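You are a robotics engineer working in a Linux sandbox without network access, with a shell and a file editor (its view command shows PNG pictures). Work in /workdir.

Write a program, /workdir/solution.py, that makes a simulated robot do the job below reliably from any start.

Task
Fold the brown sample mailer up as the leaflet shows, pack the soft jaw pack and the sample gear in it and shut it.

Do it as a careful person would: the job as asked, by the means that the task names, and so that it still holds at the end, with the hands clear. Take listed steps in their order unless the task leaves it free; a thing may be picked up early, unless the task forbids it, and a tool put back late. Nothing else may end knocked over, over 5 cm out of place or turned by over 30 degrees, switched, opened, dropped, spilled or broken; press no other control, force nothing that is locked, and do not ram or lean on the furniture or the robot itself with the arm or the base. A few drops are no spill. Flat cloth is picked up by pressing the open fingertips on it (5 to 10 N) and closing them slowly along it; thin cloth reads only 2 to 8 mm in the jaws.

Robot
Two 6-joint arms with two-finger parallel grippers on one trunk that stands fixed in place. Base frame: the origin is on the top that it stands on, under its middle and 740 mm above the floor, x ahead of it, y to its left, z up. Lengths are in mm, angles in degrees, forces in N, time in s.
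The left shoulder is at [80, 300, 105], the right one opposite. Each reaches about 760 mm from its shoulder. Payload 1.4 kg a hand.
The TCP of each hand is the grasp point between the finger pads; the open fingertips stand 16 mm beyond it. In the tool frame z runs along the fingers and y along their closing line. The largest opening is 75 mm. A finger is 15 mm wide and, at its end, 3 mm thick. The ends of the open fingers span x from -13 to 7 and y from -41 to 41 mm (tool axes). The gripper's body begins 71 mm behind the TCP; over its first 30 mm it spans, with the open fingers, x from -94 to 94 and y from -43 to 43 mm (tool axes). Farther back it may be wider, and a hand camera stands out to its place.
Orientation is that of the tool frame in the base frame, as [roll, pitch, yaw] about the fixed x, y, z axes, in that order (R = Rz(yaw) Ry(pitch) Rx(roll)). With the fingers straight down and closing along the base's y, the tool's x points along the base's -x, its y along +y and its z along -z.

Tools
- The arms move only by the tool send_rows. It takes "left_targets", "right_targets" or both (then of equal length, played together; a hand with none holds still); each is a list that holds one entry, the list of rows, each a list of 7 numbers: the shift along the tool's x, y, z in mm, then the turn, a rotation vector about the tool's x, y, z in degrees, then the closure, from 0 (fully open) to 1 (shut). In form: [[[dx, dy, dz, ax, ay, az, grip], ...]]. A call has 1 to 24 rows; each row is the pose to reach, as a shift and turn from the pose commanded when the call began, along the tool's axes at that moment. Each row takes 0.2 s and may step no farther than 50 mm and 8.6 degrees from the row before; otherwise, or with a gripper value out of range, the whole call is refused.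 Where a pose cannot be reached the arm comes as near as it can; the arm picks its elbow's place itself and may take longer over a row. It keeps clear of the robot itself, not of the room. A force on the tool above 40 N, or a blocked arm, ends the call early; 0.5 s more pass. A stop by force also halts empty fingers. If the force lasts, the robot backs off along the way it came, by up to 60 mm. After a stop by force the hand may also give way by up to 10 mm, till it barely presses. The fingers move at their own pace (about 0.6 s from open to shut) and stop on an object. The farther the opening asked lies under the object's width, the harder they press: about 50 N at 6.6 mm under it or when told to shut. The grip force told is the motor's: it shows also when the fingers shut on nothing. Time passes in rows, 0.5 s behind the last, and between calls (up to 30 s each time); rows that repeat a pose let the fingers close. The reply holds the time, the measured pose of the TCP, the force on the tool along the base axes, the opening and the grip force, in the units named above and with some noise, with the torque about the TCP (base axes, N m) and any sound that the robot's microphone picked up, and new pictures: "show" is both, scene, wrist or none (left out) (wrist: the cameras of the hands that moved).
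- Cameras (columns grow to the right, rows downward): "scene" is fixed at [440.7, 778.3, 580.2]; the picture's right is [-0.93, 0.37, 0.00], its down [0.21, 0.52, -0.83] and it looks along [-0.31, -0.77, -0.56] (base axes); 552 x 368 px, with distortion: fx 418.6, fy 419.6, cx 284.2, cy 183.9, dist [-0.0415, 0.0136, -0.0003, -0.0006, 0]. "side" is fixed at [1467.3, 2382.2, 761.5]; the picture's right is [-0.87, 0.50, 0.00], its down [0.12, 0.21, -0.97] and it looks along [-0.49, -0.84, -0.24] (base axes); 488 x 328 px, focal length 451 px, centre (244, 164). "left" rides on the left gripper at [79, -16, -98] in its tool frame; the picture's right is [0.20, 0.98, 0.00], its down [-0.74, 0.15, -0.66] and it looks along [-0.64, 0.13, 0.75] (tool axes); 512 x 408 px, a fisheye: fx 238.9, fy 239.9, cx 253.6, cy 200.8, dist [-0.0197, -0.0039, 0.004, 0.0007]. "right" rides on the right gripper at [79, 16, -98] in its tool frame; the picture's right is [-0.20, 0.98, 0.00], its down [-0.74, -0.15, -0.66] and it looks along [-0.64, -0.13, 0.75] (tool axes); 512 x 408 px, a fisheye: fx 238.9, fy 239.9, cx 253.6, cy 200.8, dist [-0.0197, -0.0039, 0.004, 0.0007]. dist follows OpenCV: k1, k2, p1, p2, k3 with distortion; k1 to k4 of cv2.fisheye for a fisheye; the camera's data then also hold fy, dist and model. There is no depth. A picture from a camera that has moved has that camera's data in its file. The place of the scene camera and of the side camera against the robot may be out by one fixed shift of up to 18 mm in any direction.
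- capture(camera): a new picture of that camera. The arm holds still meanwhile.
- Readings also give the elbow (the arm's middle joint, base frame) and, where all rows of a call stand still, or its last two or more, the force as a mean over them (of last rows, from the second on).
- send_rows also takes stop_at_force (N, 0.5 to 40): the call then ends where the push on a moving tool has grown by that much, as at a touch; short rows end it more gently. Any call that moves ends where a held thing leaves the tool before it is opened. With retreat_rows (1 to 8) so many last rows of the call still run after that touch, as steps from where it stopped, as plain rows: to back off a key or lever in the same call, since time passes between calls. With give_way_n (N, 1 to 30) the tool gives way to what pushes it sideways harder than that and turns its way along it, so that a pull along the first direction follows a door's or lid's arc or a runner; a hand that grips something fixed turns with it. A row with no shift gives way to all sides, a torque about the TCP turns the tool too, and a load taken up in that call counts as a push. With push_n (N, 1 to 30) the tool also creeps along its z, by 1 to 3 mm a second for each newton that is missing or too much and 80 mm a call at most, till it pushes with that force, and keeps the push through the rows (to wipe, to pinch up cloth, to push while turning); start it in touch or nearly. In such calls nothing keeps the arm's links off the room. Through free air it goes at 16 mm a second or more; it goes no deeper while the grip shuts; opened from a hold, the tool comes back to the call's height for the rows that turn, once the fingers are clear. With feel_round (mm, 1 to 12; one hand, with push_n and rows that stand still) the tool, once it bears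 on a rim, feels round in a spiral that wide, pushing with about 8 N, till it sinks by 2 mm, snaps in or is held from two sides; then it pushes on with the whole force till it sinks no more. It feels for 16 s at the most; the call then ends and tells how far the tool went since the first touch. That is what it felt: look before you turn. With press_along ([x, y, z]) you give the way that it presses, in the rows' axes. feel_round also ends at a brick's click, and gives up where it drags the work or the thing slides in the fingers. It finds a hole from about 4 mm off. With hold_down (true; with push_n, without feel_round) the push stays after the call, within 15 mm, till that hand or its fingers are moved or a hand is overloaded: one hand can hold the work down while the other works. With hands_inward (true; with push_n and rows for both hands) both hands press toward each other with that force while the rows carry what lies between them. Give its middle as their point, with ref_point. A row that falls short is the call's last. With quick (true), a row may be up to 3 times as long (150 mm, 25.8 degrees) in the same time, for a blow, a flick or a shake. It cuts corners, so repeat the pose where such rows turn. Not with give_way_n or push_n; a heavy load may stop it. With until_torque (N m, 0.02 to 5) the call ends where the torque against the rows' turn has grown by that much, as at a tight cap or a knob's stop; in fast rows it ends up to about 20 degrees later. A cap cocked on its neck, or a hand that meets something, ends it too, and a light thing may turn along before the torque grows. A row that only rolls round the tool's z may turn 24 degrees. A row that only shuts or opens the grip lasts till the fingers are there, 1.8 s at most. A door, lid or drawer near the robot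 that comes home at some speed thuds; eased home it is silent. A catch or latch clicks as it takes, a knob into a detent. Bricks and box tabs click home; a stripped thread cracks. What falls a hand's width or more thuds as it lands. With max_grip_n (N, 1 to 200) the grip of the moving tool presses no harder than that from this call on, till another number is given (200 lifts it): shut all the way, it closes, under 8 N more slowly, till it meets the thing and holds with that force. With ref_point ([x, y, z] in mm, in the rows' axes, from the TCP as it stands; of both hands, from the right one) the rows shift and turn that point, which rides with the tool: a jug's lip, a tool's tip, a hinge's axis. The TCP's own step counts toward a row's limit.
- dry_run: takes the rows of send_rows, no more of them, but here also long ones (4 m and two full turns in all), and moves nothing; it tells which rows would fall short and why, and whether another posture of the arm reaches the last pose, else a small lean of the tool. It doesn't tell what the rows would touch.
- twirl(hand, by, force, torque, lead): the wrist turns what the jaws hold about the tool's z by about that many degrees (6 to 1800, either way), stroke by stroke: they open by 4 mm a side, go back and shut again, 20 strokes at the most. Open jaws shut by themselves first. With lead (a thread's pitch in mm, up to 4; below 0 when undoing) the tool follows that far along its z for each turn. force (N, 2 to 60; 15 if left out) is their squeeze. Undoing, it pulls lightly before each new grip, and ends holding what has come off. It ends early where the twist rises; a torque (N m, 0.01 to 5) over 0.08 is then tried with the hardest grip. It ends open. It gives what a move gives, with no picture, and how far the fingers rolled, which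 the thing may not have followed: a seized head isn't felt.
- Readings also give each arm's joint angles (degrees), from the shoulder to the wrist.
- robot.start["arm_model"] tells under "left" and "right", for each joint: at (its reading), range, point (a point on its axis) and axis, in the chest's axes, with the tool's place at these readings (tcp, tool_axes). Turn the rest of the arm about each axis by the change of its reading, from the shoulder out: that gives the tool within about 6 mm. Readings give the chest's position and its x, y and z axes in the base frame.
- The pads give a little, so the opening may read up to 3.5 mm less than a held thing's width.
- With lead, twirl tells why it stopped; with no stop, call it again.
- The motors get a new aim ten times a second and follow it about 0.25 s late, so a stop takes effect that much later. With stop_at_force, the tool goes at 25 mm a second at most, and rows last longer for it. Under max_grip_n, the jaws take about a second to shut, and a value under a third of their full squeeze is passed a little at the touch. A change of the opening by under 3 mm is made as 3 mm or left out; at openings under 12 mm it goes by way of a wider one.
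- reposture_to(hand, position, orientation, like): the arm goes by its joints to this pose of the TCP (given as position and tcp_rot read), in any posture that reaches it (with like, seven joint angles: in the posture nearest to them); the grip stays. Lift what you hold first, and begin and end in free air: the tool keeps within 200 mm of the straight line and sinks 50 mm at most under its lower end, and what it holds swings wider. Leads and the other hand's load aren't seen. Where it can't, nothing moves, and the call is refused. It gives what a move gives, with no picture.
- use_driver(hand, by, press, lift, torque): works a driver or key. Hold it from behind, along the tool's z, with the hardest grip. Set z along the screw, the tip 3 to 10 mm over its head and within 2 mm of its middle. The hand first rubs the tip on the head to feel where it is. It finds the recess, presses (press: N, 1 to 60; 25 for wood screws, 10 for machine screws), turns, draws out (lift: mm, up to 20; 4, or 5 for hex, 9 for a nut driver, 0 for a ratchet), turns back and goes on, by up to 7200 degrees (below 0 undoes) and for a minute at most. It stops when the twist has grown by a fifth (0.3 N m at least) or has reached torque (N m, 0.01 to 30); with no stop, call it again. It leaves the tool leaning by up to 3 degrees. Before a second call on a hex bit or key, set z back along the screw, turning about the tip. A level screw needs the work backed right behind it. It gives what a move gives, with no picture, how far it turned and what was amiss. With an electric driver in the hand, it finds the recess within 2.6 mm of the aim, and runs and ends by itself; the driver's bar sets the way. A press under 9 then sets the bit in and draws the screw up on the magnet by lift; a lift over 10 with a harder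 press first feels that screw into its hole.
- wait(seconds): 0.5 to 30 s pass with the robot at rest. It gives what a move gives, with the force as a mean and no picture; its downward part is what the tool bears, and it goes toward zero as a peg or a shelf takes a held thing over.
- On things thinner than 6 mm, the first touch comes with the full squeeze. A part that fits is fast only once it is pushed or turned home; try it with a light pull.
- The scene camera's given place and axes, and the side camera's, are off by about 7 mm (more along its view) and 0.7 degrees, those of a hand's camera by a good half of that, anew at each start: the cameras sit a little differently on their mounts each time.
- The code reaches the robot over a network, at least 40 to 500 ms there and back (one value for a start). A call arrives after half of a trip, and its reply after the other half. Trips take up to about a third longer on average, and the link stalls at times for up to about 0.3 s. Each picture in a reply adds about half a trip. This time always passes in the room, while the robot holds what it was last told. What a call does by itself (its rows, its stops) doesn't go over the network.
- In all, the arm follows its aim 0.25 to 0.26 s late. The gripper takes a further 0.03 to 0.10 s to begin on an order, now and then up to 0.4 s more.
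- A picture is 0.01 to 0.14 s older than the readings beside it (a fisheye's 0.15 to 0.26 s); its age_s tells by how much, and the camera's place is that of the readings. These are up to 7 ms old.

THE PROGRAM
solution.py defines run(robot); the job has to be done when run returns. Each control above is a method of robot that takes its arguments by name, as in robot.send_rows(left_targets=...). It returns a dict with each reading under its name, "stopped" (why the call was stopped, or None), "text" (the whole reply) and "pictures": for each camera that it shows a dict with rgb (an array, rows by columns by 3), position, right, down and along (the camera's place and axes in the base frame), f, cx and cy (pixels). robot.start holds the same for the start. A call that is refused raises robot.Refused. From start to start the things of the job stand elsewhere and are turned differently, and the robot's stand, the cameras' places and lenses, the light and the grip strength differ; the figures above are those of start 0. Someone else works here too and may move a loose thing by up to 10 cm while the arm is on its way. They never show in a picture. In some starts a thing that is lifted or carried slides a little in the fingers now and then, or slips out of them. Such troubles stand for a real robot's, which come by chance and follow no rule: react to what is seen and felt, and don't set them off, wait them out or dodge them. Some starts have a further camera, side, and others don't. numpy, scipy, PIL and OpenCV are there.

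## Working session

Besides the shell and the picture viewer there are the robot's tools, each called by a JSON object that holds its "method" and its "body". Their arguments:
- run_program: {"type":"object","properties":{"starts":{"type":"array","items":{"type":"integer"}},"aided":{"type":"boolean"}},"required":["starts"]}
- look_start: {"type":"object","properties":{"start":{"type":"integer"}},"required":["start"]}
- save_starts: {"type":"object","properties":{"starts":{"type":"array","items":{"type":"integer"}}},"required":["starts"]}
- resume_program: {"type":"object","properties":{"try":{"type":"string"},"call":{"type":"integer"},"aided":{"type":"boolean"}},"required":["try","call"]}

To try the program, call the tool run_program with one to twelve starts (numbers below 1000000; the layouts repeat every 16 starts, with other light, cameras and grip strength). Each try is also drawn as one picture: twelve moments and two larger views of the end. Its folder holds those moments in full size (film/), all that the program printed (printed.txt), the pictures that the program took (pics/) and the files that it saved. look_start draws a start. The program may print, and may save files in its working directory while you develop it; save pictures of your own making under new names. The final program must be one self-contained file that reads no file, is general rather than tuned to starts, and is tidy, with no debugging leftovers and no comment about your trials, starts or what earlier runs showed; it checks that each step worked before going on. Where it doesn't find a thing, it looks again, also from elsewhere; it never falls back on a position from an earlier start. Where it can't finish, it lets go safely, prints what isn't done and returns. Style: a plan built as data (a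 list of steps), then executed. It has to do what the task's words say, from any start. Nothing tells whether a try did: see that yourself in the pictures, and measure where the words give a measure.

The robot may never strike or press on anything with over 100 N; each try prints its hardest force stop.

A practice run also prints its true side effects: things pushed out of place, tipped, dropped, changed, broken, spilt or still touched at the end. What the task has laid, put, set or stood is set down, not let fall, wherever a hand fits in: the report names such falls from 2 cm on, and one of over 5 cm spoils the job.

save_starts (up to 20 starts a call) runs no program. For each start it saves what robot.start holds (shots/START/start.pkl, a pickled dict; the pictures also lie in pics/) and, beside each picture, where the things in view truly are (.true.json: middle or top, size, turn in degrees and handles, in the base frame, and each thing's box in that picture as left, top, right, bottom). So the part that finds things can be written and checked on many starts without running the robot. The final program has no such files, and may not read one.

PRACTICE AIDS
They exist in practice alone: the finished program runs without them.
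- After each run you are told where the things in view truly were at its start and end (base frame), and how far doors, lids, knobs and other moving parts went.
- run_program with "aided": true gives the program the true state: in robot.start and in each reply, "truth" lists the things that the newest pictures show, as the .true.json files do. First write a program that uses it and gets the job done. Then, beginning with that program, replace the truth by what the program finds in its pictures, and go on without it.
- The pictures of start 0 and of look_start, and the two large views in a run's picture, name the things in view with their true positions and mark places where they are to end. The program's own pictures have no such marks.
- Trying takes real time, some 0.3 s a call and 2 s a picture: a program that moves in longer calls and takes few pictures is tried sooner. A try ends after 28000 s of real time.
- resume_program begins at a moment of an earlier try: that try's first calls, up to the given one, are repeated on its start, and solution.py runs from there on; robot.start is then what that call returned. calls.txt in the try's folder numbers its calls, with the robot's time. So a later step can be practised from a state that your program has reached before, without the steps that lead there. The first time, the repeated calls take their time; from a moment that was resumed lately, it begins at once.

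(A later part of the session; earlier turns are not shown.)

View /workdir/pics/m.png

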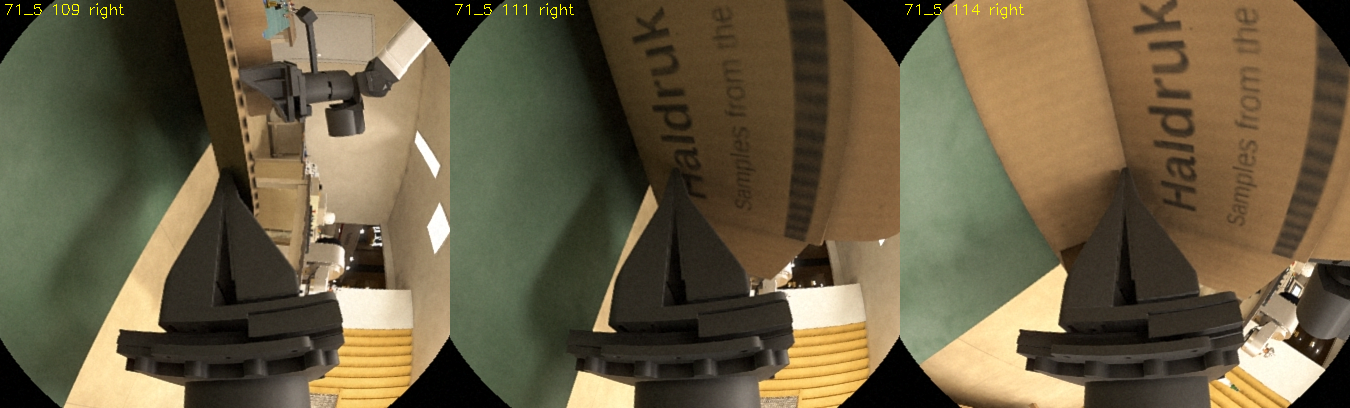

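```bash
cd /workdir && ls && wc -l v2/*.py
```

```text
__pycache__
impatient
pics
resume.txt
runs
shots
solution.py
src
src_v1
start0
stop.txt
tools
v2
  127 v2/belief.py
   56 v2/cam.py
   91 v2/dbg.py
  113 v2/kin.py
   93 v2/model.py
  437 v2/ops.py
  303 v2/ops2.py
   40 v2/p1.py
   86 v2/plan.py
  210 v2/rig.py
   93 v2/room.py
   52 v2/things.py
   21 v2/touch.py
  165 v2/track.py
 1887 total
```

```bash
cd /workdir && cat v2/ops.py
```

```text
# ---------------------------------------------------------------- Steps: getting about and looking

PIVOT, SIDEWAYS, FACING = (285, 35), (260, 100, 90), (285, 0, 180)
WATCH = [((300, 300, 120), 75, 25, 10), ((280, 200, 140), 85, 15, 10), ((400, 230, 130), 105, 30, 10), ((260, 220, 120), 50, 25, 10)]


def spoke(deg):
    return np.array([np.cos(np.radians(deg)), 0, np.sin(np.radians(deg))])


def worker(g):
    """With the front wall towards the robot: the hand on the mailer's side g."""
    return "right" if g > 0 else "left"


def side_part(g, part):
    return f"{'left' if g > 0 else 'right'} {part}"


def go_watch(rig, s, point, yaw, ahead, aside):
    """Turns the open hand inward at a point given for the left hand."""
    g = SIGN[s]
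    aim = rig.on_table(hand(np.multiply(point, (1, g, 1)), -g * yaw, ahead, g * aside), 75)
    if any(apart(rig.aim(s).T, aim.T) > 5) or rig.width[s] < 75:
        rig.travel(s, aim)


def park(rig, *sides):
    for s in sides:
        go_watch(rig, s, *WATCH[0])


def approach(rig, s, aim, **options):
    """Goes to an aim near the card, and makes sure that the mailer is where it was."""
    rig.travel(s, aim, **options)
    if not rig.look(s) and not rig.look(OTHER[s]):
        raise Trouble("the mailer is not where it was")


def hold(rig, s, aim, force):
    rig.travel(s, raised(aim, 25))
    rig.move({s: [raised(aim, 4), aim, pressing(aim, -force * Z)]}, 10)


def let_go(rig, s, z=50):
    aim = Aim(rig.aim(s).T, rig.width[s])
    rig.move({s: [aim, raised(aim, 6), raised(aim, z)]})


def release(rig, s, width=30):
    aim = Aim(rig.aim(s).T, rig.width[s])
    free = aim._replace(width=width)
    rig.move({s: [aim, free, free, free, backed(free, 65)]})


def grip_card(rig, s, around, what):
    """Brings the open fingers round a flap, and shuts them on it."""
    rig.move({s: [around]})
    rig.shut(s)
    if not 1 < rig.opening(s) < 5:
        raise Trouble(f"the {s} hand has no hold of {what}")


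def find_mailer(rig):
    """Each hand finds the flat blank and sees it from several sides, which tells the errors of its arm."""
    rig.belief.put((250, 0, 0), 100, 30)
    for s, g in SIGN.items():
        views = []
        for watch in WATCH[1:] + WATCH[:1]:
            go_watch(rig, s, *watch)
            views.append(rig.picture(s))
            if rig.seek(views[-1:], 130, 60) or rig.seek(views[-1:], 160, 180):
                break
        else:
            return False
        for x, y, z, *turn in [(285, 170, 90, 80, 15, 0), (335, 150, 70, 115, 20, 15), (255, 160, 70, 55, 10, -15), (315, 150, 60, 90, 25, 0)]:
            go_watch(rig, s, (x, y + 0.6 * g * rig.belief.place()[1], z), *turn)
            views.append(rig.picture(s))
            rig.study(views[-1])
        park(rig, s)
        if not rig.belief.see_fingertips(views):
            return False
    return all([rig.look(s) for s in SIDES])


def locate(rig):
    """Finds the mailer again after it may have been moved."""
    rig.belief.shake(6, 3)
    for watch in WATCH[:1] + WATCH[2:]:
        for s in SIDES:
            go_watch(rig, s, *watch)
        views = [rig.picture(s) for s in SIDES]
        if all([rig.study(view) for view in views]) or rig.seek(views, 40, 15) or rig.seek(views, 130, 45):
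            return
    raise Trouble("the mailer is not to be found")


def fold_angle(rig, name, *sides):
    """The angle of a fold; if it has yet to be seen, these hands look from where they are, and then both from elsewhere."""
    first = sides[0] if sides else "left"
    for s, watch in [(s, None) for s in sides] + [(s, watch) for watch in WATCH for s in (first, OTHER[first])]:
        if name not in rig.belief.unsure():
            break
        if watch:
            park(rig, OTHER[s])
            go_watch(rig, s, *watch)
        rig.look(s)
    if name in rig.belief.unsure():
        raise Trouble(f"the {name} is not to be seen")
    return rig.belief.angles()[name]


def stations(start, goal):
    """The places that the mailer passes on its way: it makes large turns where its flaps have room."""
    turn = wrapped(goal[2] - start[2])
    stops = [start, (*PIVOT, start[2] + turn / 3), (*PIVOT, start[2] + turn), (*goal[:2], start[2] + turn)]
    stops = np.array(stops if abs(turn) > 25 else stops[::3], float)
    return np.vstack([np.linspace(a, b, 2 + int(max(norm((b - a)[:2]) / 15, abs(b - a)[2] / 5)))[1:] for a, b in zip(stops, stops[1:])])


def carry(rig, places):
    """Takes the standing front wall between the fingers, and slides the mailer along these places as far as one grip allows."""
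    M, rest = rig.belief.mailer(), fold_angle(rig, "front")

    def grasp(g, y, ahead, wall=90, width=0):
        return mirrored(Aim(hand((57, y, 1.5) + 36 * spoke(wall), 90, ahead), width), g)

    def around(*grip):
        return grasp(*grip, rest, 40)

    def path(*grip):
        return [Aim(inv(M) @ place_at(*p) @ grasp(*grip).T, 0) for p in places]

    def reach(s, *grip):
        ease = np.minimum.accumulate([20, rig.ease(s, [around(*grip), raised(around(*grip), 45)])] + [
            rig.ease(s, [aim, raised(aim, 45)]) for aim in path(*grip)])[2:]
        return (ease > 6).sum(), ease[max((ease > 6).sum() - 1, 0)]

    (count, _), s, *grip = max((reach(s, g, y, ahead), s, g, y, ahead) for s in SIDES for g in (1, -1) for y, ahead in ((-35, 8), (35, 8), (-45, 20)))
    if not count:
        raise Trouble("the front wall is out of reach")
    rig.note(f"carry {s} {grip} {count}/{len(places)}")  #D
    park(rig, OTHER[s])
    approach(rig, s, raised(around(*grip), 45), max_grip_n=30)
    grip_card(rig, s, around(*grip), "the front wall")
    M = rig.belief.mailer()
    rig.move({s: [grasp(*grip)] + path(*grip)[:count]}, 20, 6.5)
    rig.belief.x[Belief.PLACE] = places[count - 1]
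    rig.belief.shake(4, 2)
    rig.belief.loosen(["front", "back"], 3)
    rig.move({s: [grasp(*grip, 84)] + [around(*grip)] * 3 + [raised(around(*grip), 45)]})
    if not rig.look(s):
        locate(rig)


def bring(rig, goal):
    """Slides the mailer to a place, unless it is near enough."""
    for _ in range(5):
        place = rig.belief.place()
        if norm(place[:2] - goal[:2]) < 22 and abs(wrapped(place[2] - goal[2])) < 7:
            return True
        carry(rig, stations(place, goal))
    raise Trouble("the mailer does not come to its place")


# ---------------------------------------------------------------- Steps: the walls

# edge: a frame on a flap's edge, with x outward. length: from there to the flap's crease. way: which way round the hand is.
# shut: the opening to ask for, which squeezes the flap without letting the finger jump out of the crease.
Pinch = namedtuple("Pinch", "edge length shut way ahead", defaults=[0])


def pinch(P, angle, width, down=0, lift=0, inward=0, low=0, out=0):
    """One fingertip is at the flap's edge, the other in its crease."""
    F = P.edge @ pose(p=(out - P.length, 0, CARD)) @ pose(rot(Y, np.degrees((CARD + low) / P.length) - angle))
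    aim = pressing(Aim(F @ hand((P.length / 2, 0, P.ahead / 12), 90 * P.way, P.ahead), width), -down * Z, F[:3, 3])
    return pressing(aim, F[:3, 2] * lift - F[:3, 0] * inward, moved(F, X * P.length))


def pinch_up(rig, s, name, P, angle):
    """Tilts a flat flap up by its edge and its crease until it keeps a bend, so that a finger can get under it."""
    wide, shut = P.length + (1, 3, 0)[rig.attempt % 3], P.shut - rig.attempt % 2
    park(rig, OTHER[s])
    approach(rig, s, raised(pinch(P, 12, 75), 35), max_grip_n=50)
    rig.move({s: [raised(pinch(P, 0, wide, out=5), 8)]}, 15)
    rig.move({s: [pinch(P, 0, wide, low=1.5, out=5), pinch(P, 0, wide, 0, -2, 0, 1.5, 5)]}, 4, max_grip_n=11)
    for out in (-7, -11, -15):
        rig.move({s: [pinch(P, 0, wide, 0, -2, 1.2, 1.5, out)]}, 4)
        pushed = (inv(P.edge) @ rig.tips(s))[:3, 3] * (1, 1, 0) + X * wide / 2
        rig.note(f"at{pushed[0]:.1f}")  #D
        if pushed[0] < -3:
            break
    P = P._replace(edge=P.edge @ pose(p=pushed))
    rig.move({s: [pinch(P, 0, wide, 5, -2, 2, 1), pinch(P, 0, wide, 16, -2, 2.5, 0.5)] + [pinch(P, 0, shut, 16, -2, 2.5, 0.5)] * 4})
    rig.note(f"w{rig.opening(s)} z{rig.tips(s)[2, 3]:.1f}")  #D
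    rig.belief.feel_height(s, rig.joints(s), 0)
    rig.move({s: [pinch(P, a, shut, 16, a / 20, 3) for a in (angle / 2, angle)]}, 60, 5, max_grip_n=13)
    rig.wait(4)
    rig.note(f"w{rig.opening(s)} g{rig.last[s + '_grasp_force']}")  #D
    held = rig.last[s + "_grasp_force"] > 3
    free = pinch(P, angle, 75)
    rig.move({s: [pinch(P, angle, shut, 8), pressing(free, -3 * Z), free, raised(free, 5), raised(pinch(P, angle - 10, 75), 45)]})
    rig.belief.shake(6, 2)
    rig.belief.expect(name, *((0.4 * angle, 2.5) if held else (3, 6)))
    return rig.look(s) and held or fold_angle(rig, name, s) > 0.3 * angle


def lift_front(rig):
    ways = [(s, Pinch(pose(p=(117.5, y, 0)), 60.5, 54.3, way)) for s in SIDES for y in (-70, -35, 35, 70) for way in (1, -1)]
    ways.sort(key=lambda way: -rig.ease(way[0], [pinch(way[1], 0, 60), pinch(way[1], 38, 60), raised(pinch(way[1], 12, 60), 35)]))
    s, P = ways[rig.attempt // 3]
    rig.note(f"{s} {P.edge[1, 3]} {P.way}")  #D
    return pinch_up(rig, s, "front", P, 38)


def lift_tuck(rig):
    return pinch_up(rig, "left", "tuck", Pinch(pose(rot(Z, 180), (-283, 45, 0)), 56, 48, -1), 32)


def lift_side(rig, g):
    return pinch_up(rig, worker(g), side_part(g, "inner"), Pinch(pose(rot(Z, 90 * g), (36, 225.7 * g, 0)), 58.5, 52.5, g, 10), 33)


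def raise_front(rig):
    """One hand holds the base, the other bends the front wall far beyond upright, since it springs back."""
    if fold_angle(rig, "front") < 8 and not lift_front(rig):
        return False
    rest, top = fold_angle(rig, "front"), 136 + 2 * rig.attempt

    def push(g, angle, bearing=True):
        p = (57, -50, 1.5) + np.interp(angle, [60, 110], [60, 54]) * spoke(angle) + 1.5 * spoke(angle - 90) - np.interp(angle, [0, 20, 60, 110], [-4, 15, 14, -2]) * Z
        aim = Aim(hand(p, 90, np.interp(angle, [60, 130], [28, 20])) @ pose(p=(0, 37.5, 0)), 75)
        force = (0.1 + (angle - rest) / 35) * spoke(angle + 90) - np.interp(angle, [40, 90], [4.5, 0]) * X
        return mirrored(pressing(aim, force * bearing, p), g)

    holder = Aim(hand((-45, 62, 3), -90, 34), 75)
    s = max(SIDES, key=lambda s: min(rig.ease(s, [push(-SIGN[s], a) for a in (20, 90, top)]), rig.ease(OTHER[s], [mirrored(holder, -SIGN[s])])))
    g = -SIGN[s]
    park(rig, OTHER[s])
    approach(rig, s, shifted(push(g, rest - 3, False), (15, 0, 50)))
    hold(rig, OTHER[s], mirrored(holder, g), 18)
    rig.belief.expect("front", 78, 6)
    rig.move({s: [shifted(push(g, rest - 3, False), (12, 0, 0))]}, 20)
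    rig.move({s: [push(g, rest)] * 4}, 10)
    rig.spy(s, "butt")  #D
    rig.move({s: [push(g, a) for a in np.linspace(rest, 50, 9)]}, 10)
    rig.spy(s, "50")  #D
    rig.move({s: [push(g, a) for a in np.linspace(50, top, 10)]}, 10)
    rig.wait(5)
    back = [push(g, a, False) for a in np.arange(top, 65, -12)]
    rig.move({s: back + [shifted(back[-1], (12, 0, 0)), shifted(back[-1], (12, 0, 45))]}, 20)
    let_go(rig, OTHER[s], 70)
    rig.belief.shake(3, 2)
    rig.belief.loosen(["left front ear", "right front ear"], 3)
    return fold_angle(rig, "front", OTHER[s], s) > 66


def raise_back(rig):
    """The shut right hand slides in under tuck flap and lid, and bends the back wall far over while the left holds the base."""
    rest, y, top = fold_angle(rig, "back"), -55, 156
    if rig.attempt and rest < 8 and fold_angle(rig, "tuck") < 8 and not lift_tuck(rig):
        return False
    holder = Aim(hand((18, y, 3), -90, 0, -27), 0)

    def push(angle, bearing=True):
        lean = 90 - np.interp(angle, [47, 70, 90, 138], [14, 26, 38, 52])
        aim = touch({"back": angle}, "back", (np.interp(angle, [47, 90], [-111, -106]), y), (-90, 0, lean), 0 if bearing else None)
        return pressing(aim, spoke(-66) * np.interp(angle, [130, top], [0, 26 + 2 * rig.attempt]) * bearing)

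    def poke(x, z, slope):
        return Aim(hand((x, y, z), -90, 0, 90 - slope), 0)

    rig.travel("left", raised(holder, 70))
    first = max(rest - 8, 47)
    approach(rig, "right", poke(-300, 50, 45) if rest < 45 else shifted(push(first, False), (-60, 0, 20)))
    hold(rig, "left", holder, 16)
    for name, angle, doubt in [("back", 87, 6), ("lid", -24, 7), ("tuck", 5, 7), ("left back ear", -35, 9), ("right back ear", -35, 9)]:
        rig.belief.expect(name, angle, doubt)
    if rest < 45:
        rig.move({"right": [poke(*p) for p in [(-296, 8, 36), (-288, 3, 36), (-268, 3, 36), (-258, 35, 25), (-235, 75, 16)]]}, 12)
        rig.spy("right", "under")  #D
        rig.move({"right": [poke(-197, 112, 13), poke(-150, 90, 12), poke(-113, 46, 13)]}, 15)
        rig.spy("right", "in")  #D
    else:
        rig.move({"right": [push(first, False)]}, 15)
    rig.move({"right": [push(a) for a in (*np.linspace(first, 130, 9), top)]}, 10)
    rig.wait(5)
    rig.spy("right", "squashed")  #D
    back = [push(a, False) for a in np.linspace(top, 72, 6)]
    rig.move({"right": back + [shifted(back[-1], (-60, 0, 20)), poke(-220, 120, 60), poke(-280, 140, 60)]}, 20)
    let_go(rig, "left", 70)
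    rig.belief.shake(3, 2)
    park(rig, "right", "left")
    return fold_angle(rig, "back", "left", "right") > 85 - rig.attempt


def fold_ear(rig, g, wall):
    s, name, top = worker(g), side_part(g, wall + " ear"), {"front": 143, "back": 151}[wall] + 2 * rig.attempt
    upright, rest = rig.belief.angles()[wall], rig.belief.angles()[name]
    start, end = {"front": ((88, 312, -5, -24), (78, 312, 41, -36)), "back": ((-92, 153, -9, 48), (-80, 153, 30, 28))}[wall]

    def push(angle, gap=0):
        x, *turn = np.add(start, np.subtract(end, start) * max(angle, 0) / top)
        angles = {wall: upright + np.interp(angle, [0, 45, 90, top], [0, 7, 3, -6]) * (not gap), f"left {wall} ear": angle}
        return mirrored(touch(angles, f"left {wall} ear", (x, 138), turn, None if gap else rest, gap), g)

    first, free = max(rest, -15), push(70, 6)
    behind = shifted(push(first, 13), (first - rest) * np.array([-0.85, -0.25 * g, 0]))
    rig.travel(s, shifted(behind, (0, 45 * g, 12)) if wall == "back" and rest < 30 else raised(backed(behind, 30), 55))
    rig.belief.expect(name, 87, 6)
    rig.move({s: [behind]})
    rig.move({s: [push(a) for a in np.linspace(first, top, 11)]}, 12)
    rig.wait(4)
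    rig.move({s: [push(120, 0.1), push(90, 0.1), free, raised(backed(free, 30), 45)]})
    rig.belief.shake(2, 1)
    rig.belief.loosen([wall], 4)
    rig.look(s)


def fold_ears(rig, g):
    """The far hand holds the base while the hand on side g bends both ears in."""
    s, holder = worker(-g), mirrored(Aim(hand((6, -29, 3), 90, 33, 5), 0), g)
    walls = [wall for wall in ("back", "front") if fold_angle(rig, side_part(g, wall + " ear")) < 83]
    park(rig, worker(g))
    approach(rig, s, shifted(holder, (10, -50 * g, 110)))
    hold(rig, s, holder, 16)
    for wall in walls:
        fold_ear(rig, g, wall)
    let_go(rig, s, 40)
    rig.move({s: [shifted(holder, (10, -50 * g, 110))]})
    return all(fold_angle(rig, side_part(g, wall + " ear"), s) > 83 - 2 * rig.attempt for wall in walls)


def hold_front(rig, g, y, lean):
    """The hand that isn't on side g takes the front wall, sets it at an angle and presses it down."""
    s = worker(-g)

    def grasp(wall, width=0, down=0):
        aim = Aim(pose(rot(Y, 90 - wall), (57, -y, 1.5)) @ hand((0, 0, 34), 90, 35), width)
        return mirrored(pressing(aim, -down * Z, (57, 10 - y, 0)), g)

    approach(rig, s, backed(grasp(fold_angle(rig, "front"), 30), 60), max_grip_n=40)
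    grip_card(rig, s, grasp(rig.belief.angles()["front"], 30), "the front wall")
    rig.move({s: [grasp(lean), grasp(lean, 0, 12)]})
    rig.belief.expect("front", lean, 3)
    rig.belief.shake(3, 1)


def hold_ears(rig, g):
    """The hand that isn't on side g clamps both ears on its own side, so that neither the front nor the back wall can lean out."""
    s = worker(-g)

    def grasp(x, z, width=0, down=0, turn=0):
        T = pose(rot(Y, turn), (-57, 0, 0)) @ hand((x + 57, 96.5, z), 180, 25)
        return mirrored(pressing(Aim(T, width), -down * Z, (x, 84, 0)), -g)

    park(rig, s)
    hold_front(rig, -g, 30, 87)
    approach(rig, s, raised(grasp(-26, 30, 30), 55), max_grip_n=16)
    grip_card(rig, s, grasp(-26, 30, 30), "the back ear")
    turn = 92 - rig.belief.angles()["back"]
    rig.move({s: [grasp(-26, 30, 0, 4, turn / 2)] + [grasp(-26, 30, 0, 10, turn)] * 5}, 4)
    rig.spy(s, "righted")  #D
    rig.move({s: [grasp(-26, 30, 0, 2, turn)] + [grasp(-26, 30, 20, 0, turn)] * 3}, max_grip_n=45)
    grip_card(rig, s, grasp(-2, 14, 20), "the ears")
    rig.move({s: [grasp(-2, 14, 0, 10)]})
    for name, angle in [("back", 87), (side_part(-g, "front ear"), 89), (side_part(-g, "back ear"), 89)]:
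        rig.belief.expect(name, angle, 3)
    release(rig, OTHER[s])
    rig.spy(s, "clamped")  #D


# Rolling a side in: the leading fingertip's y and z, the hand's lean, the opening, and the force along y and z.
ROLL = np.array([(242, 5, 52, 0, 0, 0), (210, 3, 52, 0, 0, 0), (190, 50, 55, 0, 0, 0.3), (150, 86, 55, 45, -0.2, 0), (112, 96, 55, 58, -0.4, -0.2),
                 (85, 95, 52, 60, -0.5, -0.4), (62, 86, 43, 60, -0.4, -0.9), (50, 55, 17, 56, -0.2, -1.5), (72, 30, 0, 30, -0.6, -1.5), (90, 26, 0, 10, -1, -1)])


def row_at(table, u):
    return [np.interp(u, range(len(table)), column) for column in table.T]


def roll_side(rig, g):
    """Lifts the outer wall, rolls the inner wall over the ears, and squeezes and presses the two until the tabs click."""
    s, first = worker(g), rig.belief.angles()[side_part(-g, "outer")] < 80

    def roll(u):
        y, z, lean, width, *force = row_at(ROLL, u)
        T = pose(rot(X, -lean), (np.interp(u, [1, 4, 9], [15, 29, 18]), y, z)) @ hand((0, 0, 0), 180, np.interp(u, [1, 4, 9], [0, 12, 35]))
        return mirrored(pressing(Aim(T @ pose(p=(0, -width / 2, 0)), width), (0, *force)), g)

    if max(fold_angle(rig, side_part(g, part)) for part in ("outer", "top", "inner")) < 7 and not lift_side(rig, g):
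        return False
    park(rig, s)
    if first:
        hold_ears(rig, g)
    else:
        hold_front(rig, g, 55, 88)
    approach(rig, s, raised(roll(0), 50), max_grip_n=15)
    rig.note(f"walls {rig.belief.angles()['front']:.1f} {rig.belief.angles()['back']:.1f}")  #D
    rig.belief.expect(side_part(g, "outer"), 50, 20)
    rig.move({s: [roll(0)]})
    rig.move({s: [roll(u) for u in np.linspace(0, 5, 21)[1:]]}, 12)
    rig.spy(s, "roll5")  #D
    rig.move({s: [roll(u) for u in np.linspace(5, 9, 17)[1:]]}, 12)
    rig.spy(s, "roll9")  #D
    shut, holder, clicks = Aim(roll(9).T, 0), rig.aim(OTHER[s]), rig.clicks
    for turn in range(6):
        try:
            rig.move({s: [shut] * 5}, max_grip_n=50)
            rig.move({s: [shut] * 3 + [pressing(shifted(shut, (-4, 0, -6 - 1.5 * turn)), -9 * Z)] * 3}, max_grip_n=8)
        except Trouble:
            # The jolt of the wall as it snaps in can stop a call.
            rig.move({OTHER[s]: [holder]})
        rig.spy(s, "pushed")  #D
        if rig.clicks > clicks + 1:
            break
    seated, rolled = rig.clicks > clicks, rig.opening(s) > 7
    release(rig, s, 60)
    if seated:
        for part, angle in [("outer", 90), ("top", 81), ("inner", 99), ("front ear", 90), ("back ear", 90)]:
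            rig.belief.expect(side_part(g, part), angle, 1.5)
        for name in ("front", "back"):
            rig.belief.expect(name, 89, 2)
        hold(rig, s, mirrored(Aim(hand((5, 92, 65), 270, 25), 0), g), 16)
        let_go(rig, s)
    elif rolled:
        rig.belief.expect(side_part(g, "top"), 33, 4)
        rig.belief.expect(side_part(g, "inner"), 70, 10)
    if first:
        for wall in ("front", "back"):
            rig.belief.expect(side_part(-g, wall + " ear"), 87, 4)
        if not seated:
            rig.belief.expect("front", 70, 8)
    release(rig, OTHER[s])
    rig.belief.shake(4, 2)
    park(rig, s)
    return rig.look(s) and seated
```

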